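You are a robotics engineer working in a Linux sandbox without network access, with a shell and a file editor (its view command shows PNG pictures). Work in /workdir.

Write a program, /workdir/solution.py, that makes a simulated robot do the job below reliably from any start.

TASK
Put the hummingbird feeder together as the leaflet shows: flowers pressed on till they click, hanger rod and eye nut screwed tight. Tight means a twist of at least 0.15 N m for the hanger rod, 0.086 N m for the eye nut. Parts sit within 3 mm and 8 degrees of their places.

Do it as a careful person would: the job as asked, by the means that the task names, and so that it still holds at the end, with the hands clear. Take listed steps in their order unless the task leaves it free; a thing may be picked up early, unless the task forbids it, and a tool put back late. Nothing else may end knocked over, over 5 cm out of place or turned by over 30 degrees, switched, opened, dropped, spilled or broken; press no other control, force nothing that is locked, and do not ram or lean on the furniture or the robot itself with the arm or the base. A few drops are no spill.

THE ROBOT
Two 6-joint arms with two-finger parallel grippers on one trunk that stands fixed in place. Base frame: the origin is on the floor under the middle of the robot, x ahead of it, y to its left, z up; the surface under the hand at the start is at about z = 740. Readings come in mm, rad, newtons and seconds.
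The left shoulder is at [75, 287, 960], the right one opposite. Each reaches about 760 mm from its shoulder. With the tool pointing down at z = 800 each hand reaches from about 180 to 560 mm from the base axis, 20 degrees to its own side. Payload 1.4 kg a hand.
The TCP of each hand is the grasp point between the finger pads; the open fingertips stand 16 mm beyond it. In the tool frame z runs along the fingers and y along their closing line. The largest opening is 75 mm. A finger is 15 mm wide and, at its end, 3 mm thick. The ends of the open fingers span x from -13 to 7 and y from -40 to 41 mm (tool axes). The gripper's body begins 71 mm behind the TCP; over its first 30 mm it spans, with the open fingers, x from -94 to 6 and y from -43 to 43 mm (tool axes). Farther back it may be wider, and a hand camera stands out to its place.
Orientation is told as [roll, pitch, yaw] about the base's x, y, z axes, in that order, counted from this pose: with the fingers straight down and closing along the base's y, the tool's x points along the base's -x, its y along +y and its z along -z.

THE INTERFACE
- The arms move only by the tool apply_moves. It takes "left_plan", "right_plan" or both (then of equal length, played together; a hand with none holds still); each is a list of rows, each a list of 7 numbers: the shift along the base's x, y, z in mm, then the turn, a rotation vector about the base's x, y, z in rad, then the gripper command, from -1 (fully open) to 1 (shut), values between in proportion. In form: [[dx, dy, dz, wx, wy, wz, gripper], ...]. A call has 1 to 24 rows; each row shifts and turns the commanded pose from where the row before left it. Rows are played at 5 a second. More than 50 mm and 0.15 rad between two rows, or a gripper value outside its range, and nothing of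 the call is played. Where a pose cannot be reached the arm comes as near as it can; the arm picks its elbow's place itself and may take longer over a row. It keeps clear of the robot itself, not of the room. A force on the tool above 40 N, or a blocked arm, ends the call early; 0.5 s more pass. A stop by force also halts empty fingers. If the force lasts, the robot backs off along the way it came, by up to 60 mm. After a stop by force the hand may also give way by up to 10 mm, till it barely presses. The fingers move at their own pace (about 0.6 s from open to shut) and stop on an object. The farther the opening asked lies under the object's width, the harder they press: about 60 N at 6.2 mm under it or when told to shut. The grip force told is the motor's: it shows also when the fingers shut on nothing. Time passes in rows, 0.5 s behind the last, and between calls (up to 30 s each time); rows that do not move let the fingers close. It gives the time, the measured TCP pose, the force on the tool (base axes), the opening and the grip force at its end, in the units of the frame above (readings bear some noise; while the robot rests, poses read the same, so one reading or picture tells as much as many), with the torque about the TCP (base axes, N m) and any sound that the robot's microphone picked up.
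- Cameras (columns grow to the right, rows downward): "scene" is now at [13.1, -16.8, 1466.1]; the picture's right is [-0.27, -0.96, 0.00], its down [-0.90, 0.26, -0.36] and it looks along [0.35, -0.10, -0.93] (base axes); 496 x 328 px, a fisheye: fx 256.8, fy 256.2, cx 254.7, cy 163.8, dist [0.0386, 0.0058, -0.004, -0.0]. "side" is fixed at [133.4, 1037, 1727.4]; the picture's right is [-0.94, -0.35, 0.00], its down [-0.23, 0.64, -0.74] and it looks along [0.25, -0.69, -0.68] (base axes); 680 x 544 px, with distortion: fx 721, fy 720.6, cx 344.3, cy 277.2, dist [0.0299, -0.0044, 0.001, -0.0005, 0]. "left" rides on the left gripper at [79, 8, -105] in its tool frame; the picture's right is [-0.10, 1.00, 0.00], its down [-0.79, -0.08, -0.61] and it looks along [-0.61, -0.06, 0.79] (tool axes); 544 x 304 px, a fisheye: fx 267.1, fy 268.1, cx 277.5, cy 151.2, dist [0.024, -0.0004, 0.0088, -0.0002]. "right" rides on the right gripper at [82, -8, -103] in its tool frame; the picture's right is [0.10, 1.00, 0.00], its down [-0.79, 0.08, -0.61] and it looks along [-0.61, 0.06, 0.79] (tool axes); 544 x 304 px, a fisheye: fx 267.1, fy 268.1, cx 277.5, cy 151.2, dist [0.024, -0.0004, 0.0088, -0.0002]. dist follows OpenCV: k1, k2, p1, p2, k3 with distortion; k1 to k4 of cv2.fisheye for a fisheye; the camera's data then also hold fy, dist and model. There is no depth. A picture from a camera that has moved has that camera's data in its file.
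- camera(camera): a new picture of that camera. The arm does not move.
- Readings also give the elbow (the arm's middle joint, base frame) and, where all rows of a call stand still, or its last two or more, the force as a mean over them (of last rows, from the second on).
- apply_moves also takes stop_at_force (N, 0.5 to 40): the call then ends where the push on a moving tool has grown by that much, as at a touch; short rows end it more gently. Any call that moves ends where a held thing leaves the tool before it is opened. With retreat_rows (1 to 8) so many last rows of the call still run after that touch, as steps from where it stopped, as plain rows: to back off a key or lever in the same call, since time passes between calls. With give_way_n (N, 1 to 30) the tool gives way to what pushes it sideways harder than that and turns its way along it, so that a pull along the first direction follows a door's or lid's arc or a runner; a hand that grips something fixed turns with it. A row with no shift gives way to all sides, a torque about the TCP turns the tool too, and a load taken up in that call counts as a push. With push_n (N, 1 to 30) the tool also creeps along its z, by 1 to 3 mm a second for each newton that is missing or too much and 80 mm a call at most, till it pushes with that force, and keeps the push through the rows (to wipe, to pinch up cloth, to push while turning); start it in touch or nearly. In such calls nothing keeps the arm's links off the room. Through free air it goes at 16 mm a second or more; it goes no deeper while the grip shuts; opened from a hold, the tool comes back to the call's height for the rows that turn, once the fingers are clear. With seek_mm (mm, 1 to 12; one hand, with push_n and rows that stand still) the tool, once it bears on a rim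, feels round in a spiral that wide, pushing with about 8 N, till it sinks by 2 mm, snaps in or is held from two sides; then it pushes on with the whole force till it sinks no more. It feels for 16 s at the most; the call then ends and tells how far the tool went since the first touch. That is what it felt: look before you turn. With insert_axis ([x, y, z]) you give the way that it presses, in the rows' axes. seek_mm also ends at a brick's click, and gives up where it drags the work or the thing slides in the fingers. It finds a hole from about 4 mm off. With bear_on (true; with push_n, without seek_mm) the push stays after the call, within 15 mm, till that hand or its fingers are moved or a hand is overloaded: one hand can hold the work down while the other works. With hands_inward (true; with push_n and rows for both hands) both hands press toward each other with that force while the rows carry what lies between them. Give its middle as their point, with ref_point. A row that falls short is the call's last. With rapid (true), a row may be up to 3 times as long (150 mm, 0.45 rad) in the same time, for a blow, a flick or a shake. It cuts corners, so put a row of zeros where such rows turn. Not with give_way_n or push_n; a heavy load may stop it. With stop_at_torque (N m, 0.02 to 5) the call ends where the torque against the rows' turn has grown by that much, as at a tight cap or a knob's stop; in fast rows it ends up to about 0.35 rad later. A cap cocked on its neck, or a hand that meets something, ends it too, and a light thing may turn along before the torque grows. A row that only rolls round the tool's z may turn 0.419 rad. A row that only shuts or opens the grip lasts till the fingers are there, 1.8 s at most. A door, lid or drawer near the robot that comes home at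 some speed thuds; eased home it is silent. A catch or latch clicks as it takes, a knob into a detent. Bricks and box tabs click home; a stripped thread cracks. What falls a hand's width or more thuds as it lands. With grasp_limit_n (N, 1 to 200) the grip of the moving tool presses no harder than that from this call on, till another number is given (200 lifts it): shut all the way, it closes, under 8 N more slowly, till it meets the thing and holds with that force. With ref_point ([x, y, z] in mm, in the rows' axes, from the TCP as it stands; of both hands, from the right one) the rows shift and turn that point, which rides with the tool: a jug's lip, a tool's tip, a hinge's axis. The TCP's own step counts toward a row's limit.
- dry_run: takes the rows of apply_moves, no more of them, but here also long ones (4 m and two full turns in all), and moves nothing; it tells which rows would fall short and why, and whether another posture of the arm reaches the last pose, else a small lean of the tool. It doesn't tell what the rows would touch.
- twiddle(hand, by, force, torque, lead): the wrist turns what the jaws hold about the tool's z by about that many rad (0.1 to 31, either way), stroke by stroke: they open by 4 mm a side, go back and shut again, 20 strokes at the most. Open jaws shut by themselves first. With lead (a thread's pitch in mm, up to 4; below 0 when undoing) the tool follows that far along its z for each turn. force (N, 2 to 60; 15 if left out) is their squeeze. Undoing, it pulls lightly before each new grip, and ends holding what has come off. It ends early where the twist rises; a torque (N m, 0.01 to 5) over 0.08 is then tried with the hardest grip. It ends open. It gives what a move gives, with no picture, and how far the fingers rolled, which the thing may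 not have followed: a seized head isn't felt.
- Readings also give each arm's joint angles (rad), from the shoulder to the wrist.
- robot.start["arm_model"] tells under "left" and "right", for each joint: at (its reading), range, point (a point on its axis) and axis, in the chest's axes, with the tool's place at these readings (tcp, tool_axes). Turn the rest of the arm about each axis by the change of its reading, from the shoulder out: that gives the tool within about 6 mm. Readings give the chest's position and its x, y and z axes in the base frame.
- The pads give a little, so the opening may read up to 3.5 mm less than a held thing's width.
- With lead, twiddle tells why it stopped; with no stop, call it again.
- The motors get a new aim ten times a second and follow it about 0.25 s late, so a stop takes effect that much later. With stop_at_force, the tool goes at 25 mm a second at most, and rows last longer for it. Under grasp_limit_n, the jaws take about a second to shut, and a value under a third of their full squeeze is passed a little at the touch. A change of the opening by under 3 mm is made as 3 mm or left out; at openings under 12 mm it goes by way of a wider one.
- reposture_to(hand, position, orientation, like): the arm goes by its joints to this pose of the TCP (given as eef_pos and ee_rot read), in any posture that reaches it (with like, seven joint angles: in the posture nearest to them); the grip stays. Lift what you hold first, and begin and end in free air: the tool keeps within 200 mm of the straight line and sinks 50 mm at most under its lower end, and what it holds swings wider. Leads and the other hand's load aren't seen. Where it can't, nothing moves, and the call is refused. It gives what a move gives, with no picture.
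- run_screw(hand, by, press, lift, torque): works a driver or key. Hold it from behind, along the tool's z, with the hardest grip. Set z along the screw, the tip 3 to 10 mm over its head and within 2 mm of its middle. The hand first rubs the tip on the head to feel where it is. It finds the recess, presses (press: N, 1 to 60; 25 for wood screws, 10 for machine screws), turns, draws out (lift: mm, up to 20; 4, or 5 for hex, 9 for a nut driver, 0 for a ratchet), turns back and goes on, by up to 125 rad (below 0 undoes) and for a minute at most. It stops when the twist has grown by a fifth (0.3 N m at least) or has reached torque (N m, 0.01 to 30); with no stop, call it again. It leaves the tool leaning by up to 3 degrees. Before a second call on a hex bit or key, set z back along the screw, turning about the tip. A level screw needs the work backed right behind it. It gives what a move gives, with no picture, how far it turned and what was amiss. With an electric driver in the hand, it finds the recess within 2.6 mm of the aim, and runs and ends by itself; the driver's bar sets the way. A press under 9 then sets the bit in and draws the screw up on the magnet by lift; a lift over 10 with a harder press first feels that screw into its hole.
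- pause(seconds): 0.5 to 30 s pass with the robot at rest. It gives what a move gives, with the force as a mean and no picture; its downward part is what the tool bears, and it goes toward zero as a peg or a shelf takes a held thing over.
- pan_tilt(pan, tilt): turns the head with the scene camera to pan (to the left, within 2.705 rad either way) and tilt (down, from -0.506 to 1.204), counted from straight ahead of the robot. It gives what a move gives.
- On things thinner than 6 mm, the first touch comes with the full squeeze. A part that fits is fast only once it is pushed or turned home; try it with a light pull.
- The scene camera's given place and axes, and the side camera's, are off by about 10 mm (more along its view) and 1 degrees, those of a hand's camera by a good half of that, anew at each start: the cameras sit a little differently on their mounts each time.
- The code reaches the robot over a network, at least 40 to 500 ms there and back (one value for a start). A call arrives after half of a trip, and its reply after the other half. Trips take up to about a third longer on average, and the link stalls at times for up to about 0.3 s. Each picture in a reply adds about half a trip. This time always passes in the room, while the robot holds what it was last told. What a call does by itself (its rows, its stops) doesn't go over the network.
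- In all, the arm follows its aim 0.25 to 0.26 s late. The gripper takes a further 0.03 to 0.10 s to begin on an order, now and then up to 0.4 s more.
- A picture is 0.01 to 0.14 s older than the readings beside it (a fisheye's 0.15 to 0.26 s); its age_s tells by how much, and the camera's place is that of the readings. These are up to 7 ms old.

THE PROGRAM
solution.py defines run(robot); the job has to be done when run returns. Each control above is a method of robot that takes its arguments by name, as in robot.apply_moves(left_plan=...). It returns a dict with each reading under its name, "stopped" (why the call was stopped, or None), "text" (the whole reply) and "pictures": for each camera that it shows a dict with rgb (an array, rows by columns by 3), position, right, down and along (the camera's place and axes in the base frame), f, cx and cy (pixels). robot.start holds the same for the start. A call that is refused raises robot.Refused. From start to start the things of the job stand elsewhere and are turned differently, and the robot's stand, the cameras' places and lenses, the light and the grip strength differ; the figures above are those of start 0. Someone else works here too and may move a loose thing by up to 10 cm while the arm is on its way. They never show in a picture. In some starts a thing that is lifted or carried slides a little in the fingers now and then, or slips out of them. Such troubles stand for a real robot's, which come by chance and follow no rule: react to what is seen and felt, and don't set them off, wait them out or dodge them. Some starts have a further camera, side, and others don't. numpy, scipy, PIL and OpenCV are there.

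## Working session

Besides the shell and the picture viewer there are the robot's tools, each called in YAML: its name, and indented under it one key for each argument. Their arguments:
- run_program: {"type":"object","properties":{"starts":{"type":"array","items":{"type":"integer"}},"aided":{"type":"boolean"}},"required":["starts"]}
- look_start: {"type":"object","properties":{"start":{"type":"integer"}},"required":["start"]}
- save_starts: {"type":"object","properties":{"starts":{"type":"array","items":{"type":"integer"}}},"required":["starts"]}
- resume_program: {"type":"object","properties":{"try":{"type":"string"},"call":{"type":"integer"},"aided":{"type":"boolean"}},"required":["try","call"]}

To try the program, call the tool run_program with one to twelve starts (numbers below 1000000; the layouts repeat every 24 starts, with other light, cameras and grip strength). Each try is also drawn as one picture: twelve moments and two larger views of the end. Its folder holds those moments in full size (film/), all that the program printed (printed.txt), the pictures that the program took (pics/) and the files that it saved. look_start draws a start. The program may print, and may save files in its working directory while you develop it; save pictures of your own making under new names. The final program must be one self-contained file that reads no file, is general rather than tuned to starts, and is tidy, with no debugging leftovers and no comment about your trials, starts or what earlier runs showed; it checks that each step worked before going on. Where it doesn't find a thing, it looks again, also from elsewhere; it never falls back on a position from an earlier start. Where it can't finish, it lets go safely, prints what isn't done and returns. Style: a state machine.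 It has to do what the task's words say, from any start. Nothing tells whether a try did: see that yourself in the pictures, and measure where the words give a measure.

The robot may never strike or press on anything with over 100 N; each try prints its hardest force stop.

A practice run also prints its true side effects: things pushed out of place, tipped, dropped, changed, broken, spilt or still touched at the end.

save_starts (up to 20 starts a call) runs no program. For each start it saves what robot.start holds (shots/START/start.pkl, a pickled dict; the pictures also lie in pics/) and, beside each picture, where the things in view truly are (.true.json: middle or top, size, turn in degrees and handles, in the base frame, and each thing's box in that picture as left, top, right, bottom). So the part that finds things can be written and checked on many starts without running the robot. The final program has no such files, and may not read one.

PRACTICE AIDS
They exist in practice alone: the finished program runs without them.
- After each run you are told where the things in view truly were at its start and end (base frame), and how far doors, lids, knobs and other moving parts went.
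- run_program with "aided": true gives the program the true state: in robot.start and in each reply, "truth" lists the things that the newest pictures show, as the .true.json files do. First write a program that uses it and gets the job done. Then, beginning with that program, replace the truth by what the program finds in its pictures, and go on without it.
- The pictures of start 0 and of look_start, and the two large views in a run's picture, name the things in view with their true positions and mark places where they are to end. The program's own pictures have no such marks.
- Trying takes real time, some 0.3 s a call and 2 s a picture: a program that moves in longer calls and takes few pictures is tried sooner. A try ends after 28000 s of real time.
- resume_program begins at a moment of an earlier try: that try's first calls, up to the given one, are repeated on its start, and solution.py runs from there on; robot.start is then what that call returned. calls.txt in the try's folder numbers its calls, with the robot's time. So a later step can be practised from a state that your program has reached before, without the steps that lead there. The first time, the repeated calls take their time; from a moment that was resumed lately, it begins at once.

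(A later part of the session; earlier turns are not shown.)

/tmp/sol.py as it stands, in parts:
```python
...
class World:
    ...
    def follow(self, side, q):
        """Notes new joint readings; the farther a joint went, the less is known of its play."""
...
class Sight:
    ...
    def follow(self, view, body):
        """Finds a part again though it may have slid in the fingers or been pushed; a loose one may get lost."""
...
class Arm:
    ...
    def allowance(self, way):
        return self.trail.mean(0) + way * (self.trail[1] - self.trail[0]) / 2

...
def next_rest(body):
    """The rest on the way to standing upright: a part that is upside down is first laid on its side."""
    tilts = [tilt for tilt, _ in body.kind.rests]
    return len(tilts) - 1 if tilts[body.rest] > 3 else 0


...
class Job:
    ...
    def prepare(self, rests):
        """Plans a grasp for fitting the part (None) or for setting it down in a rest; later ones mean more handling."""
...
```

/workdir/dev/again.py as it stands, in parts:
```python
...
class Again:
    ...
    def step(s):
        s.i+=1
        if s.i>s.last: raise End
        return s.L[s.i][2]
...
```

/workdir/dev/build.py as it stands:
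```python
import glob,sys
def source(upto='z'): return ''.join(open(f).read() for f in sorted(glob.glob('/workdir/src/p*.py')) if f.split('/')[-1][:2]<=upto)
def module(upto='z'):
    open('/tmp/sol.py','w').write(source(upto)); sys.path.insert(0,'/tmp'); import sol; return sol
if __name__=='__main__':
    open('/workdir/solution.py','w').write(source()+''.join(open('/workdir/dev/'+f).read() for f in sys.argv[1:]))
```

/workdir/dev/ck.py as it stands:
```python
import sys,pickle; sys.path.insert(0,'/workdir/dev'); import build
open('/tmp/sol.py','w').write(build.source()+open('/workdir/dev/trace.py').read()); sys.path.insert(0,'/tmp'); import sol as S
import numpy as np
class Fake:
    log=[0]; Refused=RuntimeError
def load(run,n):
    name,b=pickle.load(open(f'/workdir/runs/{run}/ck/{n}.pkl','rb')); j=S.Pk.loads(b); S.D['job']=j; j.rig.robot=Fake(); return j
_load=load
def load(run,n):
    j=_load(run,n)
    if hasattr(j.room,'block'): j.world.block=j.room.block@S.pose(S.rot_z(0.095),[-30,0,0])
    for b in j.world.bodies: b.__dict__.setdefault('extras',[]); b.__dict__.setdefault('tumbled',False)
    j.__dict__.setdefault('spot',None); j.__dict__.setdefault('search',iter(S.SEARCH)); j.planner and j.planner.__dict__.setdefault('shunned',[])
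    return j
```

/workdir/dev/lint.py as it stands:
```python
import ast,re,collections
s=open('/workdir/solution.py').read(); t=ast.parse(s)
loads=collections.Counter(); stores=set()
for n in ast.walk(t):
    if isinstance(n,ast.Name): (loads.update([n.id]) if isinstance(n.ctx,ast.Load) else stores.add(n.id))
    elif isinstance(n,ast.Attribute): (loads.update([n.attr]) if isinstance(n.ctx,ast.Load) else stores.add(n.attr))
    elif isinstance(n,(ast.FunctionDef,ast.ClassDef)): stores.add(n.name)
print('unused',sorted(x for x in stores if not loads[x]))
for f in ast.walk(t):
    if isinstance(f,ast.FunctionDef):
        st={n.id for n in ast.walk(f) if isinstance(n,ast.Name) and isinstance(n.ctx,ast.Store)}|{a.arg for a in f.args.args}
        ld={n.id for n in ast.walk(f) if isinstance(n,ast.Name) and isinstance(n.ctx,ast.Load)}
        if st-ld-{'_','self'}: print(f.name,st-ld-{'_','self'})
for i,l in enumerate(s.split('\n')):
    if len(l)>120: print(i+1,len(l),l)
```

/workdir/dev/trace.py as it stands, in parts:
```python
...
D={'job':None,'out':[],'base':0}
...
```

View /tmp/m.png

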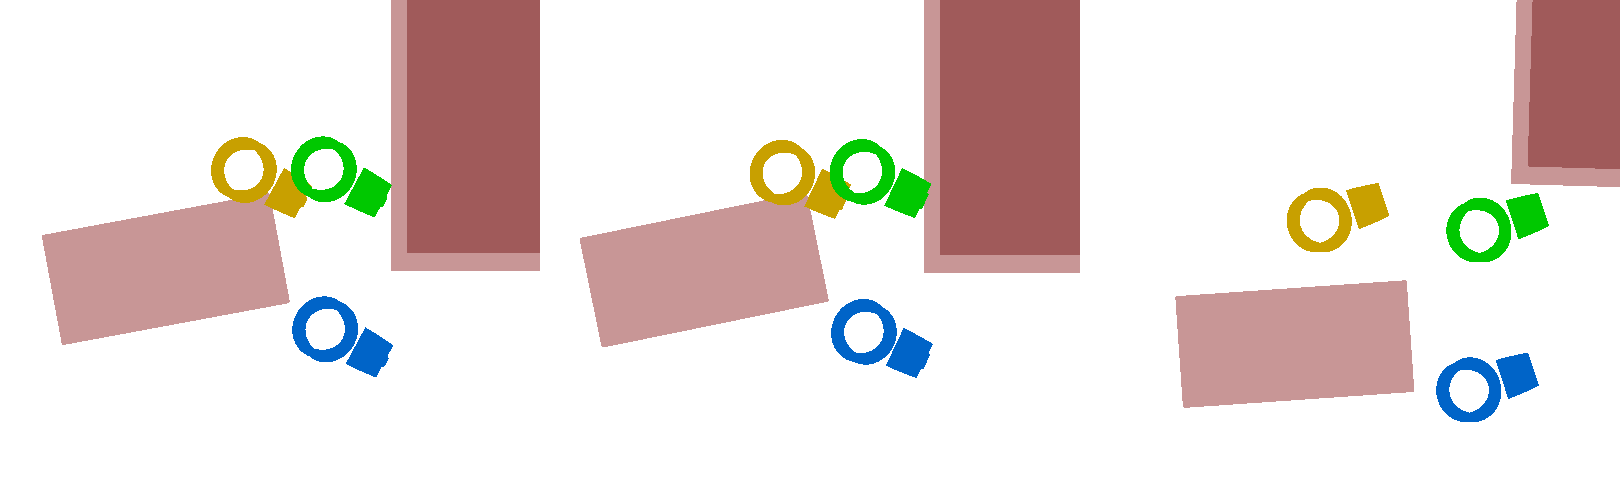

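```bash
cd /workdir && cp -r src bak/src_040 && python dev/build.py && python dev/lint.py; python dev/build.py trace.py; cat dev/trace.py | head -120
```

```text
unused ['_', '__init__']


# DEV-ONLY tracing
import pickle, time, traceback, os, functools
np.set_printoptions(precision=1,suppress=True,linewidth=200)
LIMIT=[1150,4200]
class Watchdog(Exception): pass
class Logged:
    def __init__(s, robot):
        s.t0 = time.time()
        s._r = robot; s.start = robot.start; s.Refused = robot.Refused; s.log = [('start', {}, s.slim(robot.start))]
    def slim(s, r):
        r = dict(r); r['pictures'] = {k: {a: b for a, b in p.items() if a != 'rgb'} for k, p in r.get('pictures', {}).items()}
        return r
    def __getattr__(s, n):
        if n.startswith('_'): raise AttributeError(n)
        f = getattr(s._r, n)
        def g(**kw):
            if len(s.log) > LIMIT[0] or time.time() - s.t0 > LIMIT[1]: raise Watchdog(f'watchdog after {len(s.log)} calls')
            r = f(**kw); s.log.append((n, kw, s.slim(r)))
            snd=[l for l in r['text'].split('\n') if n=='apply_moves' and not l.startswith(('left_','right_','chest','head ','t:','left joints','right joints','stop'))]
            if snd or r.get('stopped'): tr('   !!',snd,r.get('stopped'))
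            return r
        return g
D={'job':None,'out':[],'base':0}
def ncall(): return len(D['job'].rig.robot.log)-1+D['base']
def tr(*a):
    D['out'].append(f"{ncall():4d} "+' '.join(str(x) for x in a))
def short(b): return b.kind.name.split()[-1][:4]+(str(D['job'].world.bodies.index(b)-2) if b.kind is FLOWER else '')
def rel():
    j=D['job']; b=j.world.held()
    b=b or (j.step.body if j.step.body.fitted else None)
    if b is None or b is not j.step.body or j.step.support is None or (j.rest is not None and not b.fitted): return ''
    T=j.world.pose(b); p=T[:3,3]-j.step.place(0)
    return f"rel {p[0]:.2f} {p[1]:.2f} h {p[2]:.2f} tilt {T[0,2]*1e3:.0f} {T[1,2]*1e3:.0f}" if norm(p[:2])<30 else ''
def wrapm(cls,name,after):
    old=getattr(cls,name)
    @functools.wraps(old)
    def f(self,*a,**k):
        r=old(self,*a,**k); after(self,r,*a,**k); return r
    setattr(cls,name,f)
FITS=[]
wrapm(Sight,'fit',lambda s,r,view,cam,body,T,C: FITS.append((body,r)))
_study=Job.study
def study(self,view,first,any_rest):
    FITS.clear(); t=time.time(); r=_study(self,view,first,any_rest); d={}
    for b,f in FITS:
        if f.count and b in first: d.setdefault(b,[]).append(f)
    b=self.world.held()
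    tr('  look',view.name,f'{time.time()-t:.1f}s',' '.join(f"{short(b)}:{v[0].score:.2f}/{v[0].count}/{v[0].surprise:.1f}"+('' if b in r else 'X') for b,v in d.items()),f'+{len(r)}',
       'lost '+','.join(short(b) for b in self.world.bodies if b.lost) if any(b.lost for b in self.world.bodies) else '',
       f"inhand {b.T[:3,3]} {b.T[:3,2]*1e3}" if b else '',rel())
    return r
Job.study=study
def fz(a): return a.rig.reading.get(a.side+'_mean force',a.rig.reading[a.side+'_force'])
wrapm(Arm,'dip',lambda s,r,*a: tr('  dip',rel(),fz(s)))
wrapm(Arm,'settle',lambda s,r,goal,point,*a,**k: tr('  settled',difference(goal@pose(t=point),s.tool()@pose(t=point))*[1,1,1,1e3,1e3,1e3],rel()))
wrapm(Arm,'glide',lambda s,r,T,**k: tr('  glide',difference(T,s.tool())[:3],rel(),fz(s)) if k.get('force') is not None or k.get('free')==False else 0)
wrapm(Arm,'set_fingers',lambda s,r,*a: tr('  fingers',s.span,s.opening,s.rig.reading[s.side+'_gripper_force'],rel()))
wrapm(Arm,'push',lambda s,r,q,f: tr('  push %.0f'%norm(f),rel(),fz(s)) if norm(f) else 0)
TW=[]
wrapm(Arm,'swivel',lambda s,r,*a,**k: TW.append('%.2f(%.0f)'%(s.twist(),fz(s)[2])) if 'force' in k else 0)
wrapm(Job,'screw',lambda s,r: (tr('  twists',' '.join(TW),'turned %.1f'%s.step.thread.turned,rel()),TW.clear()))
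wrapm(Planner,'choose_site',lambda s,r,*a: tr('  site',s.site))
wrapm(Planner,'berth',lambda s,r,*a: tr('  berth',r[0],r[1][:,2]*10))
def state(name):
    old=getattr(Job,name)
    def f(self):
        g=self.grasp
        D['state']=name
        if name not in ('choose','make_room','screw') and not (name=='regrip' and self.step.thread and self.step.thread.turned>4): tr(name.upper(),short(self.body) if self.body else '',f"t={self.rig.reading['t']:.0f}",*((g.side,'rest',self.rest,'hold',g.hold.point,f'lean {math.acos(-g.R[2,2]):.2f} cant {g.R[2,1]:.2f} cost {g.cost:.1f}') if name in('pick','tow') else ()),self.draws if name=='tow' else '')
        if name in ('choose','press','fit','regrip','set_down','recover','leave'):
            r=self.rig.robot; n=ncall(); self.rig.robot=None; rd=self.rig.reading; self.rig.reading=r.slim(rd)
            os.makedirs('ck',exist_ok=True); pickle.dump((name,Pk.dumps(self)),open(f'ck/{n}.pkl','wb')); self.rig.robot=r
        try: return old(self)
        except Exception as e: tr('TROUBLE',repr(e)); raise
    f.__name__=name; setattr(Job,name,f)
class Pk:
    """pickles with this module's classes and constants by name"""
    @staticmethod
    def table():
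        G=globals(); t={k:v for k,v in G.items() if isinstance(v,(type,Kind)) and (isinstance(v,Kind) or v.__module__==Job.__module__)}
        t.update({f'hold {k.name} {i}':h for k,hs in HOLDS.items() for i,h in enumerate(hs)}); return t
    @staticmethod
    def dumps(o):
        import io,copyreg; ids={id(v):k for k,v in Pk.table().items()}; f=io.BytesIO()
        class P(pickle.Pickler):
            def persistent_id(s,x): return ids.get(id(x))
        P(f,2).dump(o); return f.getvalue()
    @staticmethod
    def loads(b):
        import io; t=Pk.table()
        class U(pickle.Unpickler):
            def persistent_load(s,k): return t.get(k)
        return U(io.BytesIO(b)).load()
for _n in ('survey','choose','find','pick','set_down','fit','press','screw','recover','inspect','make_room','find_feeder','regrip','leave','finish','tow'):
    if hasattr(Job,_n): state(_n)
RESUME=None
def run(robot):
    robot=Logged(robot); t0=time.time()
    try:
        if RESUME:
            name,b=pickle.load(open(RESUME[0],'rb')); job=D['job']=Pk.loads(b); job.rig.robot=robot; D['base']=int(RESUME[0].split('/')[-1][:-4])
            if hasattr(job.room,'block'): job.world.block=job.room.block@pose(rot_z(0.095),[-30,0,0]); del job.room.block
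            job.survey=getattr(job,RESUME[1] or name)
        else: job=D['job']=Job(robot)
        job.run()
        if job.world.block is not None: robot.pan_tilt(pan=azimuth(job.world.block[:3,3]),tilt=0.85); robot.camera(camera='scene')
    except Exception: tr(traceback.format_exc()); print(traceback.format_exc()[-500:])
    finally:
        tr('END t=%.0f'%D['job'].rig.reading['t'],' '.join(f'{short(b)}:{D["job"].world.pose(b)[:3,3]}' for b in D['job'].world.known() if b.kind is not FLOWER))
        pickle.dump(robot.log,open('log.pkl','wb')); open('trace.txt','w').write('\n'.join(D['out'])+'\n'); print(f'real {time.time()-t0:.0f}s cpu {time.process_time():.0f}s')
```

run_program:
  starts: [321,297,345,369,323,347,328,333,322,324,325,326]

```text
start 321: the program ran to its end; ended at 82 s after 43 calls; force stops 0; side effects: feeder flower2 is still touched; picture: runs/040_start321/film.png
truly, at the start (base frame, mm): nectar dish middle [539.0, 43.0, 776.0], turned -92.0 degrees; perch ring middle [518.0, 237.0, 750.0], turned -89.0 degrees; feeder cover middle [495.0, -143.0, 752.0], turned -99.0 degrees; rain guard middle [431.0, 480.0, 757.0], turned -36.0 degrees; ant moat middle [338.0, -287.0, 752.0], turned -31.0 degrees; feeding flower middle [292.0, -187.0, 749.0], turned 75.0 degrees; feeding flower middle [336.0, 6.0, 749.0], turned -144.0 degrees; feeding flower middle [660.0, -73.0, 749.0], turned -110.0 degrees; feeding flower middle [655.0, -259.0, 749.0], turned -50.0 degrees; feeding flower middle [477.0, -315.0, 749.0], turned 160.0 degrees; hanger rod middle [698.0, 384.0, 797.0], turned -79.0 degrees; eye nut middle [750.0, 310.0, 748.0], turned 155.0 degrees
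truly, at the end (base frame, mm): nectar dish middle [539.0, 43.0, 776.0], turned -92.0 degrees; perch ring middle [518.0, 237.0, 750.0], turned -89.0 degrees; feeder cover middle [495.0, -143.0, 752.0], turned -99.0 degrees; rain guard middle [431.0, 480.0, 757.0], turned -36.0 degrees; ant moat middle [338.0, -287.0, 752.0], turned -31.0 degrees; feeding flower middle [292.0, -187.0, 749.0], turned 75.0 degrees; feeding flower middle [334.0, 4.0, 771.0], turned -144.0 degrees; feeding flower middle [660.0, -73.0, 749.0], turned -110.0 degrees; feeding flower middle [655.0, -259.0, 749.0], turned -50.0 degrees; feeding flower middle [477.0, -315.0, 749.0], turned 160.0 degrees; hanger rod middle [698.0, 384.0, 797.0], turned -79.0 degrees; eye nut middle [750.0, 310.0, 748.0], turned 155.0 degrees
n raise_by
    self.arm.haul(shifted(self.arm.tool(), height * UP), 0.15, 9)
    ~~~~~~~~~~~~~^^^^^^^^^^^^^^^^^^^^^^^^^^^^^^^^^^^^^^^^^^^^^^^^
  File "solution.py", line 1488, in haul
    self.glide(T, pace, force=pull * way - press * UP)
    ~~~~~~~~~~^^^^^^^^^^^^^^^^^^^^^^^^^^^^^^^^^^^^^^^^
  File "solution.py", line 2564, in f
    r=old(self,*a,**k); after(self,r,*a,**k); return r
                        ~~~~~^^^^^^^^^^^^^^^
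TypeError: <lambda>() takes 3 positional arguments but 4 were given

real 74s cpu 7s

start 297: the program ran to its end; ended at 85 s after 45 calls; force stops 0; side effects: feeder flower2 is still touched; picture: runs/040_start297/film.png
truly, at the start (base frame, mm): nectar dish middle [539.0, 44.0, 776.0], turned -92.0 degrees; perch ring middle [518.0, 237.0, 750.0], turned -89.0 degrees; feeder cover middle [495.0, -142.0, 752.0], turned -99.0 degrees; rain guard middle [431.0, 480.0, 757.0], turned -36.0 degrees; ant moat middle [338.0, -287.0, 752.0], turned -31.0 degrees; feeding flower middle [292.0, -187.0, 749.0], turned 75.0 degrees; feeding flower middle [336.0, 6.0, 749.0], turned -144.0 degrees; feeding flower middle [660.0, -72.0, 749.0], turned -110.0 degrees; feeding flower middle [655.0, -258.0, 749.0], turned -50.0 degrees; feeding flower middle [477.0, -315.0, 749.0], turned 160.0 degrees; hanger rod middle [698.0, 384.0, 797.0], turned -79.0 degrees; eye nut middle [750.0, 310.0, 748.0], turned 155.0 degrees
truly, at the end (base frame, mm): nectar dish middle [539.0, 44.0, 776.0], turned -92.0 degrees; perch ring middle [518.0, 237.0, 750.0], turned -89.0 degrees; feeder cover middle [495.0, -142.0, 752.0], turned -99.0 degrees; rain guard middle [431.0, 480.0, 757.0], turned -36.0 degrees; ant moat middle [338.0, -287.0, 752.0], turned -31.0 degrees; feeding flower middle [292.0, -187.0, 749.0], turned 75.0 degrees; feeding flower middle [337.0, 7.0, 775.0], turned -144.0 degrees; feeding flower middle [660.0, -72.0, 749.0], turned -110.0 degrees; feeding flower middle [655.0, -258.0, 749.0], turned -50.0 degrees; feeding flower middle [477.0, -315.0, 749.0], turned 160.0 degrees; hanger rod middle [698.0, 384.0, 797.0], turned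 -79.0 degrees; eye nut middle [750.0, 310.0, 748.0], turned 155.0 degrees
n raise_by
    self.arm.haul(shifted(self.arm.tool(), height * UP), 0.15, 9)
    ~~~~~~~~~~~~~^^^^^^^^^^^^^^^^^^^^^^^^^^^^^^^^^^^^^^^^^^^^^^^^
  File "solution.py", line 1488, in haul
    self.glide(T, pace, force=pull * way - press * UP)
    ~~~~~~~~~~^^^^^^^^^^^^^^^^^^^^^^^^^^^^^^^^^^^^^^^^
  File "solution.py", line 2564, in f
    r=old(self,*a,**k); after(self,r,*a,**k); return r
                        ~~~~~^^^^^^^^^^^^^^^
TypeError: <lambda>() takes 3 positional arguments but 4 were given

real 74s cpu 6s

start 345: the program ran to its end; ended at 86 s after 46 calls; force stops 0; side effects: feeder flower2 is still touched; picture: runs/040_start345/film.png
truly, at the start (base frame, mm): nectar dish middle [539.0, 43.0, 776.0], turned -92.0 degrees; perch ring middle [518.0, 237.0, 750.0], turned -89.0 degrees; feeder cover middle [495.0, -143.0, 752.0], turned -99.0 degrees; rain guard middle [431.0, 480.0, 757.0], turned -36.0 degrees; ant moat middle [338.0, -287.0, 752.0], turned -31.0 degrees; feeding flower middle [292.0, -187.0, 749.0], turned 75.0 degrees; feeding flower middle [336.0, 6.0, 749.0], turned -144.0 degrees; feeding flower middle [660.0, -73.0, 749.0], turned -110.0 degrees; feeding flower middle [655.0, -259.0, 749.0], turned -50.0 degrees; feeding flower middle [477.0, -315.0, 749.0], turned 160.0 degrees; hanger rod middle [698.0, 384.0, 797.0], turned -79.0 degrees; eye nut middle [750.0, 310.0, 748.0], turned 155.0 degrees
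truly, at the end (base frame, mm): nectar dish middle [539.0, 43.0, 776.0], turned -92.0 degrees; perch ring middle [518.0, 237.0, 750.0], turned -89.0 degrees; feeder cover middle [495.0, -143.0, 752.0], turned -99.0 degrees; rain guard middle [431.0, 480.0, 757.0], turned -36.0 degrees; ant moat middle [338.0, -287.0, 752.0], turned -31.0 degrees; feeding flower middle [292.0, -187.0, 749.0], turned 75.0 degrees; feeding flower middle [335.0, 5.0, 772.0], turned -144.0 degrees; feeding flower middle [660.0, -73.0, 749.0], turned -110.0 degrees; feeding flower middle [655.0, -259.0, 749.0], turned -50.0 degrees; feeding flower middle [477.0, -315.0, 749.0], turned 160.0 degrees; hanger rod middle [698.0, 384.0, 797.0], turned -79.0 degrees; eye nut middle [750.0, 310.0, 748.0], turned 155.0 degrees
n raise_by
    self.arm.haul(shifted(self.arm.tool(), height * UP), 0.15, 9)
    ~~~~~~~~~~~~~^^^^^^^^^^^^^^^^^^^^^^^^^^^^^^^^^^^^^^^^^^^^^^^^
  File "solution.py", line 1488, in haul
    self.glide(T, pace, force=pull * way - press * UP)
    ~~~~~~~~~~^^^^^^^^^^^^^^^^^^^^^^^^^^^^^^^^^^^^^^^^
  File "solution.py", line 2564, in f
    r=old(self,*a,**k); after(self,r,*a,**k); return r
                        ~~~~~^^^^^^^^^^^^^^^
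TypeError: <lambda>() takes 3 positional arguments but 4 were given

real 72s cpu 7s

start 369: the program ran to its end; ended at 84 s after 43 calls; force stops 0; side effects: feeder flower2 is still touched; picture: runs/040_start369/film.png
truly, at the start (base frame, mm): nectar dish middle [539.0, 43.0, 776.0], turned -92.0 degrees; perch ring middle [518.0, 237.0, 750.0], turned -89.0 degrees; feeder cover middle [495.0, -143.0, 752.0], turned -99.0 degrees; rain guard middle [431.0, 480.0, 757.0], turned -36.0 degrees; ant moat middle [338.0, -287.0, 752.0], turned -31.0 degrees; feeding flower middle [292.0, -187.0, 749.0], turned 75.0 degrees; feeding flower middle [336.0, 6.0, 749.0], turned -144.0 degrees; feeding flower middle [660.0, -73.0, 749.0], turned -110.0 degrees; feeding flower middle [655.0, -259.0, 749.0], turned -50.0 degrees; feeding flower middle [477.0, -315.0, 749.0], turned 160.0 degrees; hanger rod middle [698.0, 384.0, 797.0], turned -79.0 degrees; eye nut middle [750.0, 310.0, 748.0], turned 155.0 degrees
truly, at the end (base frame, mm): nectar dish middle [539.0, 43.0, 776.0], turned -92.0 degrees; perch ring middle [518.0, 237.0, 750.0], turned -89.0 degrees; feeder cover middle [495.0, -143.0, 752.0], turned -99.0 degrees; rain guard middle [431.0, 480.0, 757.0], turned -36.0 degrees; ant moat middle [338.0, -287.0, 752.0], turned -31.0 degrees; feeding flower middle [292.0, -187.0, 749.0], turned 75.0 degrees; feeding flower middle [337.0, 6.0, 774.0], turned -144.0 degrees; feeding flower middle [660.0, -73.0, 749.0], turned -110.0 degrees; feeding flower middle [655.0, -259.0, 749.0], turned -50.0 degrees; feeding flower middle [477.0, -315.0, 749.0], turned 160.0 degrees; hanger rod middle [698.0, 384.0, 797.0], turned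 -79.0 degrees; eye nut middle [750.0, 310.0, 748.0], turned 155.0 degrees
n raise_by
    self.arm.haul(shifted(self.arm.tool(), height * UP), 0.15, 9)
    ~~~~~~~~~~~~~^^^^^^^^^^^^^^^^^^^^^^^^^^^^^^^^^^^^^^^^^^^^^^^^
  File "solution.py", line 1488, in haul
    self.glide(T, pace, force=pull * way - press * UP)
    ~~~~~~~~~~^^^^^^^^^^^^^^^^^^^^^^^^^^^^^^^^^^^^^^^^
  File "solution.py", line 2564, in f
    r=old(self,*a,**k); after(self,r,*a,**k); return r
                        ~~~~~^^^^^^^^^^^^^^^
TypeError: <lambda>() takes 3 positional arguments but 4 were given

real 77s cpu 7s

start 323: the program ran to its end; ended at 78 s after 42 calls; force stops 0; side effects: feeder dish is still touched; picture: runs/040_start323/film.png
truly, at the start (base frame, mm): nectar dish middle [404.0, -135.0, 776.0], turned 170.0 degrees; perch ring middle [560.0, 105.0, 750.0], turned -90.0 degrees; feeder cover middle [611.0, -91.0, 752.0], turned -72.0 degrees; rain guard middle [382.0, 325.0, 757.0], turned 122.0 degrees; ant moat middle [423.0, -544.0, 752.0], turned 86.0 degrees; feeding flower middle [553.0, -396.0, 749.0], turned -141.0 degrees; feeding flower middle [432.0, -294.0, 749.0], turned -26.0 degrees; feeding flower middle [705.0, -264.0, 749.0], turned -45.0 degrees; feeding flower middle [498.0, -433.0, 749.0], turned -35.0 degrees; feeding flower middle [598.0, -295.0, 749.0], turned 102.0 degrees; hanger rod middle [691.0, 295.0, 797.0], turned -88.0 degrees; eye nut middle [759.0, 246.0, 748.0], turned -162.0 degrees
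truly, at the end (base frame, mm): nectar dish middle [401.0, -136.0, 795.0], turned 170.0 degrees; perch ring middle [560.0, 105.0, 750.0], turned -90.0 degrees; feeder cover middle [611.0, -91.0, 752.0], turned -72.0 degrees; rain guard middle [382.0, 325.0, 757.0], turned 122.0 degrees; ant moat middle [423.0, -544.0, 752.0], turned 86.0 degrees; feeding flower middle [553.0, -396.0, 749.0], turned -141.0 degrees; feeding flower middle [432.0, -294.0, 749.0], turned -26.0 degrees; feeding flower middle [705.0, -264.0, 749.0], turned -45.0 degrees; feeding flower middle [498.0, -433.0, 749.0], turned -35.0 degrees; feeding flower middle [598.0, -295.0, 749.0], turned 102.0 degrees; hanger rod middle [691.0, 295.0, 797.0], turned -88.0 degrees; eye nut middle [759.0, 246.0, 748.0], turned -162.0 degrees
n raise_by
    self.arm.haul(shifted(self.arm.tool(), height * UP), 0.15, 9)
    ~~~~~~~~~~~~~^^^^^^^^^^^^^^^^^^^^^^^^^^^^^^^^^^^^^^^^^^^^^^^^
  File "solution.py", line 1488, in haul
    self.glide(T, pace, force=pull * way - press * UP)
    ~~~~~~~~~~^^^^^^^^^^^^^^^^^^^^^^^^^^^^^^^^^^^^^^^^
  File "solution.py", line 2564, in f
    r=old(self,*a,**k); after(self,r,*a,**k); return r
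                        ~~~~~^^^^^^^^^^^^^^^
TypeError: <lambda>() takes 3 positional arguments but 4 were given

real 71s cpu 6s

start 347: the program ran to its end; ended at 78 s after 42 calls; force stops 0; side effects: feeder dish is still touched; picture: runs/040_start347/film.png
truly, at the start (base frame, mm): nectar dish middle [404.0, -135.0, 776.0], turned 170.0 degrees; perch ring middle [560.0, 105.0, 750.0], turned -90.0 degrees; feeder cover middle [611.0, -91.0, 752.0], turned -72.0 degrees; rain guard middle [382.0, 325.0, 757.0], turned 122.0 degrees; ant moat middle [423.0, -544.0, 752.0], turned 86.0 degrees; feeding flower middle [553.0, -396.0, 749.0], turned -141.0 degrees; feeding flower middle [432.0, -294.0, 749.0], turned -26.0 degrees; feeding flower middle [705.0, -264.0, 749.0], turned -45.0 degrees; feeding flower middle [498.0, -433.0, 749.0], turned -35.0 degrees; feeding flower middle [598.0, -295.0, 749.0], turned 102.0 degrees; hanger rod middle [691.0, 295.0, 797.0], turned -88.0 degrees; eye nut middle [759.0, 246.0, 748.0], turned -162.0 degrees
truly, at the end (base frame, mm): nectar dish middle [401.0, -136.0, 794.0], turned 170.0 degrees; perch ring middle [560.0, 105.0, 750.0], turned -90.0 degrees; feeder cover middle [611.0, -91.0, 752.0], turned -72.0 degrees; rain guard middle [382.0, 325.0, 757.0], turned 122.0 degrees; ant moat middle [423.0, -544.0, 752.0], turned 86.0 degrees; feeding flower middle [553.0, -396.0, 749.0], turned -141.0 degrees; feeding flower middle [432.0, -294.0, 749.0], turned -26.0 degrees; feeding flower middle [705.0, -264.0, 749.0], turned -45.0 degrees; feeding flower middle [498.0, -433.0, 749.0], turned -35.0 degrees; feeding flower middle [598.0, -295.0, 749.0], turned 102.0 degrees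; hanger rod middle [691.0, 295.0, 797.0], turned -88.0 degrees; eye nut middle [759.0, 246.0, 748.0], turned -162.0 degrees
n raise_by
    self.arm.haul(shifted(self.arm.tool(), height * UP), 0.15, 9)
    ~~~~~~~~~~~~~^^^^^^^^^^^^^^^^^^^^^^^^^^^^^^^^^^^^^^^^^^^^^^^^
  File "solution.py", line 1488, in haul
    self.glide(T, pace, force=pull * way - press * UP)
    ~~~~~~~~~~^^^^^^^^^^^^^^^^^^^^^^^^^^^^^^^^^^^^^^^^
  File "solution.py", line 2564, in f
    r=old(self,*a,**k); after(self,r,*a,**k); return r
                        ~~~~~^^^^^^^^^^^^^^^
TypeError: <lambda>() takes 3 positional arguments but 4 were given

real 71s cpu 5s

start 328: the program ran to its end; ended at 75 s after 41 calls; force stops 0; side effects: feeder dish is still touched; picture: runs/040_start328/film.png
truly, at the start (base frame, mm): nectar dish middle [589.0, 186.0, 776.0], turned -1.0 degrees; perch ring middle [367.0, 303.0, 750.0], turned 72.0 degrees; feeder cover middle [324.0, -290.0, 752.0], turned -93.0 degrees; rain guard middle [465.0, 568.0, 757.0], turned 91.0 degrees; ant moat middle [415.0, -129.0, 752.0], turned 63.0 degrees; feeding flower middle [568.0, -180.0, 749.0], turned -4.0 degrees; feeding flower middle [442.0, 23.0, 749.0], turned -43.0 degrees; feeding flower middle [589.0, -43.0, 749.0], turned -40.0 degrees; feeding flower middle [436.0, -283.0, 749.0], turned -141.0 degrees; feeding flower middle [500.0, -246.0, 749.0], turned 77.0 degrees; hanger rod middle [645.0, 362.0, 797.0], turned -59.0 degrees; eye nut middle [721.0, 505.0, 748.0], turned -160.0 degrees; drilled block middle [660.0, 336.0, 746.0], turned -59.0 degrees
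truly, at the end (base frame, mm): nectar dish middle [585.0, 186.0, 794.0], turned -1.0 degrees; perch ring middle [367.0, 303.0, 750.0], turned 72.0 degrees; feeder cover middle [324.0, -290.0, 752.0], turned -93.0 degrees; rain guard middle [465.0, 568.0, 757.0], turned 91.0 degrees; ant moat middle [415.0, -129.0, 752.0], turned 63.0 degrees; feeding flower middle [568.0, -180.0, 749.0], turned -4.0 degrees; feeding flower middle [442.0, 23.0, 749.0], turned -43.0 degrees; feeding flower middle [589.0, -43.0, 749.0], turned -40.0 degrees; feeding flower middle [436.0, -283.0, 749.0], turned -141.0 degrees; feeding flower middle [500.0, -246.0, 749.0], turned 77.0 degrees; hanger rod middle [645.0, 362.0, 797.0], turned -59.0 degrees; eye nut middle [721.0, 505.0, 748.0], turned -160.0 degrees; drilled block middle [660.0, 336.0, 746.0], turned -59.0 degrees; feeder leaflet middle [835.0, -4.0, 873.0], turned -91.0 degrees
n raise_by
    self.arm.haul(shifted(self.arm.tool(), height * UP), 0.15, 9)
    ~~~~~~~~~~~~~^^^^^^^^^^^^^^^^^^^^^^^^^^^^^^^^^^^^^^^^^^^^^^^^
  File "solution.py", line 1488, in haul
    self.glide(T, pace, force=pull * way - press * UP)
    ~~~~~~~~~~^^^^^^^^^^^^^^^^^^^^^^^^^^^^^^^^^^^^^^^^
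  File "solution.py", line 2564, in f
    r=old(self,*a,**k); after(self,r,*a,**k); return r
                        ~~~~~^^^^^^^^^^^^^^^
TypeError: <lambda>() takes 3 positional arguments but 4 were given

real 68s cpu 6s

start 333: the program ran to its end; ended at 80 s after 44 calls; force stops 0; side effects: feeder cover is still touched; picture: runs/040_start333/film.png
truly, at the start (base frame, mm): nectar dish middle [470.0, 110.0, 776.0], turned -94.0 degrees; perch ring middle [388.0, 344.0, 750.0], turned -93.0 degrees; feeder cover middle [246.0, 12.0, 752.0], turned -3.0 degrees; rain guard middle [470.0, 558.0, 757.0], turned 116.0 degrees; ant moat middle [402.0, -395.0, 752.0], turned 26.0 degrees; feeding flower middle [762.0, -144.0, 749.0], turned -28.0 degrees; feeding flower middle [352.0, -6.0, 749.0], turned 51.0 degrees; feeding flower middle [603.0, -199.0, 749.0], turned -27.0 degrees; feeding flower middle [528.0, -249.0, 749.0], turned -161.0 degrees; feeding flower middle [498.0, -144.0, 749.0], turned -64.0 degrees; hanger rod middle [638.0, 499.0, 797.0], turned -54.0 degrees; eye nut middle [647.0, 324.0, 748.0], turned -134.0 degrees
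truly, at the end (base frame, mm): nectar dish middle [470.0, 110.0, 776.0], turned -94.0 degrees; perch ring middle [388.0, 344.0, 750.0], turned -93.0 degrees; feeder cover middle [244.0, 9.0, 774.0], turned -3.0 degrees; rain guard middle [470.0, 558.0, 757.0], turned 116.0 degrees; ant moat middle [402.0, -395.0, 752.0], turned 26.0 degrees; feeding flower middle [762.0, -144.0, 749.0], turned -28.0 degrees; feeding flower middle [352.0, -6.0, 749.0], turned 51.0 degrees; feeding flower middle [603.0, -199.0, 749.0], turned -27.0 degrees; feeding flower middle [528.0, -249.0, 749.0], turned -161.0 degrees; feeding flower middle [498.0, -144.0, 749.0], turned -64.0 degrees; hanger rod middle [638.0, 499.0, 797.0], turned -54.0 degrees; eye nut middle [647.0, 324.0, 748.0], turned -134.0 degrees
n raise_by
    self.arm.haul(shifted(self.arm.tool(), height * UP), 0.15, 9)
    ~~~~~~~~~~~~~^^^^^^^^^^^^^^^^^^^^^^^^^^^^^^^^^^^^^^^^^^^^^^^^
  File "solution.py", line 1488, in haul
    self.glide(T, pace, force=pull * way - press * UP)
    ~~~~~~~~~~^^^^^^^^^^^^^^^^^^^^^^^^^^^^^^^^^^^^^^^^
  File "solution.py", line 2564, in f
    r=old(self,*a,**k); after(self,r,*a,**k); return r
                        ~~~~~^^^^^^^^^^^^^^^
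TypeError: <lambda>() takes 3 positional arguments but 4 were given

real 75s cpu 6s

start 322: the program ran to its end; ended at 65 s after 40 calls; force stops 0; side effects: feeder dish is still touched; picture: runs/040_start322/film.png
truly, at the start (base frame, mm): nectar dish middle [420.0, 99.0, 776.0], turned -9.0 degrees; perch ring middle [534.0, 304.0, 750.0], turned -94.0 degrees; feeder cover middle [411.0, -78.0, 752.0], turned 95.0 degrees; rain guard middle [387.0, 523.0, 757.0], turned 171.0 degrees; ant moat middle [641.0, 72.0, 752.0], turned -92.0 degrees; feeding flower middle [503.0, -217.0, 749.0], turned -39.0 degrees; feeding flower middle [569.0, -84.0, 749.0], turned -160.0 degrees; feeding flower middle [479.0, -399.0, 749.0], turned -120.0 degrees; feeding flower middle [355.0, -205.0, 749.0], turned -8.0 degrees; feeding flower middle [518.0, -273.0, 749.0], turned -40.0 degrees; hanger rod middle [764.0, 404.0, 797.0], turned -97.0 degrees; eye nut middle [583.0, 468.0, 748.0], turned 122.0 degrees
truly, at the end (base frame, mm): nectar dish middle [421.0, 99.0, 799.0], turned -9.0 degrees; perch ring middle [534.0, 304.0, 750.0], turned -94.0 degrees; feeder cover middle [411.0, -78.0, 752.0], turned 95.0 degrees; rain guard middle [387.0, 523.0, 757.0], turned 171.0 degrees; ant moat middle [641.0, 72.0, 752.0], turned -92.0 degrees; feeding flower middle [503.0, -217.0, 749.0], turned -39.0 degrees; feeding flower middle [569.0, -84.0, 749.0], turned -160.0 degrees; feeding flower middle [479.0, -399.0, 749.0], turned -120.0 degrees; feeding flower middle [355.0, -205.0, 749.0], turned -8.0 degrees; feeding flower middle [518.0, -273.0, 749.0], turned -40.0 degrees; hanger rod middle [764.0, 404.0, 797.0], turned -97.0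 degrees; eye nut middle [583.0, 468.0, 748.0], turned 122.0 degrees; feeder leaflet middle [830.0, 5.0, 873.0], turned -88.0 degrees; drilled block middle [760.0, 374.0, 746.0], turned -97.0 degrees
n raise_by
    self.arm.haul(shifted(self.arm.tool(), height * UP), 0.15, 9)
    ~~~~~~~~~~~~~^^^^^^^^^^^^^^^^^^^^^^^^^^^^^^^^^^^^^^^^^^^^^^^^
  File "solution.py", line 1488, in haul
    self.glide(T, pace, force=pull * way - press * UP)
    ~~~~~~~~~~^^^^^^^^^^^^^^^^^^^^^^^^^^^^^^^^^^^^^^^^
  File "solution.py", line 2564, in f
    r=old(self,*a,**k); after(self,r,*a,**k); return r
                        ~~~~~^^^^^^^^^^^^^^^
TypeError: <lambda>() takes 3 positional arguments but 4 were given

real 64s cpu 6s

start 324: the program ran to its end; ended at 73 s after 41 calls; force stops 0; side effects: feeder flower2 is still touched; picture: runs/040_start324/film.png
truly, at the start (base frame, mm): nectar dish middle [452.0, 80.0, 776.0], turned -91.0 degrees; perch ring middle [502.0, 275.0, 750.0], turned -92.0 degrees; feeder cover middle [489.0, -116.0, 752.0], turned -75.0 degrees; rain guard middle [432.0, 522.0, 757.0], turned 32.0 degrees; ant moat middle [660.0, -126.0, 752.0], turned 49.0 degrees; feeding flower middle [564.0, 7.0, 749.0], turned 86.0 degrees; feeding flower middle [299.0, 3.0, 749.0], turned -99.0 degrees; feeding flower middle [400.0, -402.0, 749.0], turned -84.0 degrees; feeding flower middle [555.0, -377.0, 749.0], turned 48.0 degrees; feeding flower middle [337.0, -176.0, 749.0], turned -118.0 degrees; hanger rod middle [620.0, 503.0, 797.0], turned -94.0 degrees; eye nut middle [686.0, 330.0, 748.0], turned -111.0 degrees
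truly, at the end (base frame, mm): nectar dish middle [452.0, 80.0, 776.0], turned -91.0 degrees; perch ring middle [502.0, 275.0, 750.0], turned -92.0 degrees; feeder cover middle [489.0, -116.0, 752.0], turned -75.0 degrees; rain guard middle [432.0, 522.0, 757.0], turned 32.0 degrees; ant moat middle [660.0, -126.0, 752.0], turned 49.0 degrees; feeding flower middle [564.0, 7.0, 749.0], turned 86.0 degrees; feeding flower middle [298.0, 3.0, 775.0], turned -99.0 degrees; feeding flower middle [400.0, -402.0, 749.0], turned -84.0 degrees; feeding flower middle [555.0, -377.0, 749.0], turned 48.0 degrees; feeding flower middle [337.0, -176.0, 749.0], turned -118.0 degrees; hanger rod middle [620.0, 503.0, 797.0], turned -94.0 degrees; eye nut middle [686.0, 330.0, 748.0], turned -111.0 degrees
n raise_by
    self.arm.haul(shifted(self.arm.tool(), height * UP), 0.15, 9)
    ~~~~~~~~~~~~~^^^^^^^^^^^^^^^^^^^^^^^^^^^^^^^^^^^^^^^^^^^^^^^^
  File "solution.py", line 1488, in haul
    self.glide(T, pace, force=pull * way - press * UP)
    ~~~~~~~~~~^^^^^^^^^^^^^^^^^^^^^^^^^^^^^^^^^^^^^^^^
  File "solution.py", line 2564, in f
    r=old(self,*a,**k); after(self,r,*a,**k); return r
                        ~~~~~^^^^^^^^^^^^^^^
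TypeError: <lambda>() takes 3 positional arguments but 4 were given

real 69s cpu 7s

start 325: the program ran to its end; ended at 89 s after 47 calls; force stops 0; side effects: feeder dish is still touched; picture: runs/040_start325/film.png
truly, at the start (base frame, mm): nectar dish middle [479.0, -59.0, 776.0], turned -178.0 degrees; perch ring middle [468.0, 132.0, 750.0], turned 2.0 degrees; feeder cover middle [302.0, -158.0, 752.0], turned 85.0 degrees; rain guard middle [308.0, 389.0, 757.0], turned 75.0 degrees; ant moat middle [514.0, -337.0, 752.0], turned 47.0 degrees; feeding flower middle [433.0, -526.0, 749.0], turned -91.0 degrees; feeding flower middle [666.0, -281.0, 749.0], turned -120.0 degrees; feeding flower middle [372.0, -377.0, 749.0], turned -91.0 degrees; feeding flower middle [525.0, -411.0, 749.0], turned -145.0 degrees; feeding flower middle [650.0, -438.0, 749.0], turned 180.0 degrees; hanger rod middle [597.0, 356.0, 797.0], turned -101.0 degrees; eye nut middle [616.0, -71.0, 748.0], turned 73.0 degrees
truly, at the end (base frame, mm): nectar dish middle [477.0, -60.0, 796.0], turned -178.0 degrees; perch ring middle [468.0, 132.0, 750.0], turned 2.0 degrees; feeder cover middle [302.0, -158.0, 752.0], turned 85.0 degrees; rain guard middle [308.0, 389.0, 757.0], turned 75.0 degrees; ant moat middle [514.0, -337.0, 752.0], turned 47.0 degrees; feeding flower middle [433.0, -526.0, 749.0], turned -91.0 degrees; feeding flower middle [666.0, -281.0, 749.0], turned -120.0 degrees; feeding flower middle [372.0, -377.0, 749.0], turned -91.0 degrees; feeding flower middle [525.0, -411.0, 749.0], turned -145.0 degrees; feeding flower middle [650.0, -438.0, 749.0], turned 180.0 degrees; hanger rod middle [597.0, 356.0, 797.0], turned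 -101.0 degrees; eye nut middle [616.0, -71.0, 748.0], turned 73.0 degrees; feeder leaflet middle [786.0, -31.0, 873.0], turned -89.0 degrees; drilled block middle [592.0, 327.0, 746.0], turned -101.0 degrees
n raise_by
    self.arm.haul(shifted(self.arm.tool(), height * UP), 0.15, 9)
    ~~~~~~~~~~~~~^^^^^^^^^^^^^^^^^^^^^^^^^^^^^^^^^^^^^^^^^^^^^^^^
  File "solution.py", line 1488, in haul
    self.glide(T, pace, force=pull * way - press * UP)
    ~~~~~~~~~~^^^^^^^^^^^^^^^^^^^^^^^^^^^^^^^^^^^^^^^^
  File "solution.py", line 2564, in f
    r=old(self,*a,**k); after(self,r,*a,**k); return r
                        ~~~~~^^^^^^^^^^^^^^^
TypeError: <lambda>() takes 3 positional arguments but 4 were given

real 76s cpu 6s

start 326: the program ran to its end; ended at 72 s after 41 calls; force stops 0; side effects: feeder flower1 is still touched; picture: runs/040_start326/film.png
truly, at the start (base frame, mm): nectar dish middle [515.0, 120.0, 776.0], turned -89.0 degrees; perch ring middle [510.0, 305.0, 750.0], turned -90.0 degrees; feeder cover middle [344.0, -108.0, 752.0], turned 96.0 degrees; rain guard middle [378.0, 557.0, 757.0], turned 80.0 degrees; ant moat middle [567.0, -304.0, 752.0], turned 177.0 degrees; feeding flower middle [387.0, 110.0, 749.0], turned 122.0 degrees; feeding flower middle [575.0, -218.0, 749.0], turned 166.0 degrees; feeding flower middle [385.0, -220.0, 749.0], turned 18.0 degrees; feeding flower middle [635.0, -131.0, 749.0], turned 149.0 degrees; feeding flower middle [633.0, -60.0, 749.0], turned 173.0 degrees; hanger rod middle [634.0, 509.0, 797.0], turned -106.0 degrees; eye nut middle [326.0, 280.0, 748.0], turned 5.0 degrees; drilled block middle [625.0, 480.0, 746.0], turned -106.0 degrees
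truly, at the end (base frame, mm): nectar dish middle [515.0, 120.0, 776.0], turned -89.0 degrees; perch ring middle [510.0, 305.0, 750.0], turned -90.0 degrees; feeder cover middle [344.0, -108.0, 752.0], turned 96.0 degrees; rain guard middle [378.0, 557.0, 757.0], turned 80.0 degrees; ant moat middle [567.0, -304.0, 752.0], turned 177.0 degrees; feeding flower middle [386.0, 110.0, 776.0], turned 122.0 degrees; feeding flower middle [575.0, -218.0, 749.0], turned 166.0 degrees; feeding flower middle [385.0, -220.0, 749.0], turned 18.0 degrees; feeding flower middle [635.0, -131.0, 749.0], turned 149.0 degrees; feeding flower middle [633.0, -60.0, 749.0], turned 173.0 degrees; hanger rod middle [634.0, 509.0, 797.0], turned -106.0 degrees; eye nut middle [326.0, 280.0, 748.0], turned 5.0 degrees; feeder leaflet middle [828.0, 55.0, 873.0], turned -82.0 degrees; drilled block middle [625.0, 480.0, 746.0], turned -106.0 degrees
n raise_by
    self.arm.haul(shifted(self.arm.tool(), height * UP), 0.15, 9)
    ~~~~~~~~~~~~~^^^^^^^^^^^^^^^^^^^^^^^^^^^^^^^^^^^^^^^^^^^^^^^^
  File "solution.py", line 1488, in haul
    self.glide(T, pace, force=pull * way - press * UP)
    ~~~~~~~~~~^^^^^^^^^^^^^^^^^^^^^^^^^^^^^^^^^^^^^^^^
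  File "solution.py", line 2564, in f
    r=old(self,*a,**k); after(self,r,*a,**k); return r
                        ~~~~~^^^^^^^^^^^^^^^
TypeError: <lambda>() takes 3 positional arguments but 4 were given

real 66s cpu 8s
```

```bash
cd /workdir && sed -i "s/wrapm(Arm,'glide',lambda s,r,T,\*\*k:/wrapm(Arm,'glide',lambda s,r,T,*a,**k:/" dev/trace.py
cat > dev/fake.py <<'E'
"""runs a state from a checkpoint against an ideal arm without pictures (catches plain Python errors)"""
import sys; sys.path.insert(0,'/workdir/dev')
from ck import *
def ideal(j):
    def call(control,**kw):
        j.rig.robot.log.append(0)
        for side,a in j.arms.items():
            if side+'_plan' in kw: j.world.follow(side,a.aim-a.allowance(a.way))
        j.rig.reading=dict(j.rig.reading,stopped=None,text=''); return j.rig.reading
    j.rig.call=call; j.look=lambda *a,**k:list(a)
if __name__=='__main__':
    j=load(sys.argv[1],int(sys.argv[2])); ideal(j); j.grasp=None; j.step=next(s for s in j.steps if not s.done); j.body=j.step.body
    s=j.prepare([S.next_rest(j.body),j.body.rest]); print(s.__name__); print(s().__name__); print('\n'.join(S.D['out']))
E
python dev/fake.py 039_start297 593 && python dev/build.py trace.py
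```

```text
tow
inspect
   0 TOW nut t=1177 left rest 1 hold [ 0.   1.9 32.6] lean 0.88 cant -0.23 cost 0.0 [array([  0.3, -40. ,  -0. ]), array([-79.7, -40.7,   0. ])]
   8   glide [-0. -0.  0.]  [1.7, 3.3, 1.2]
   8   settled [-0. -0.  0. -0. -0. -0.] 
   9   dip  [1.7, 3.3, 1.2]
  10   glide [18.5 -0.6 28.6]  [1.7, 3.3, 1.2]
  13   glide [20.  -1.3 25.9]  [1.7, 3.3, 1.2]
  14   glide [-0.7  0.  -0.5]  [1.7, 3.3, 1.2]
```

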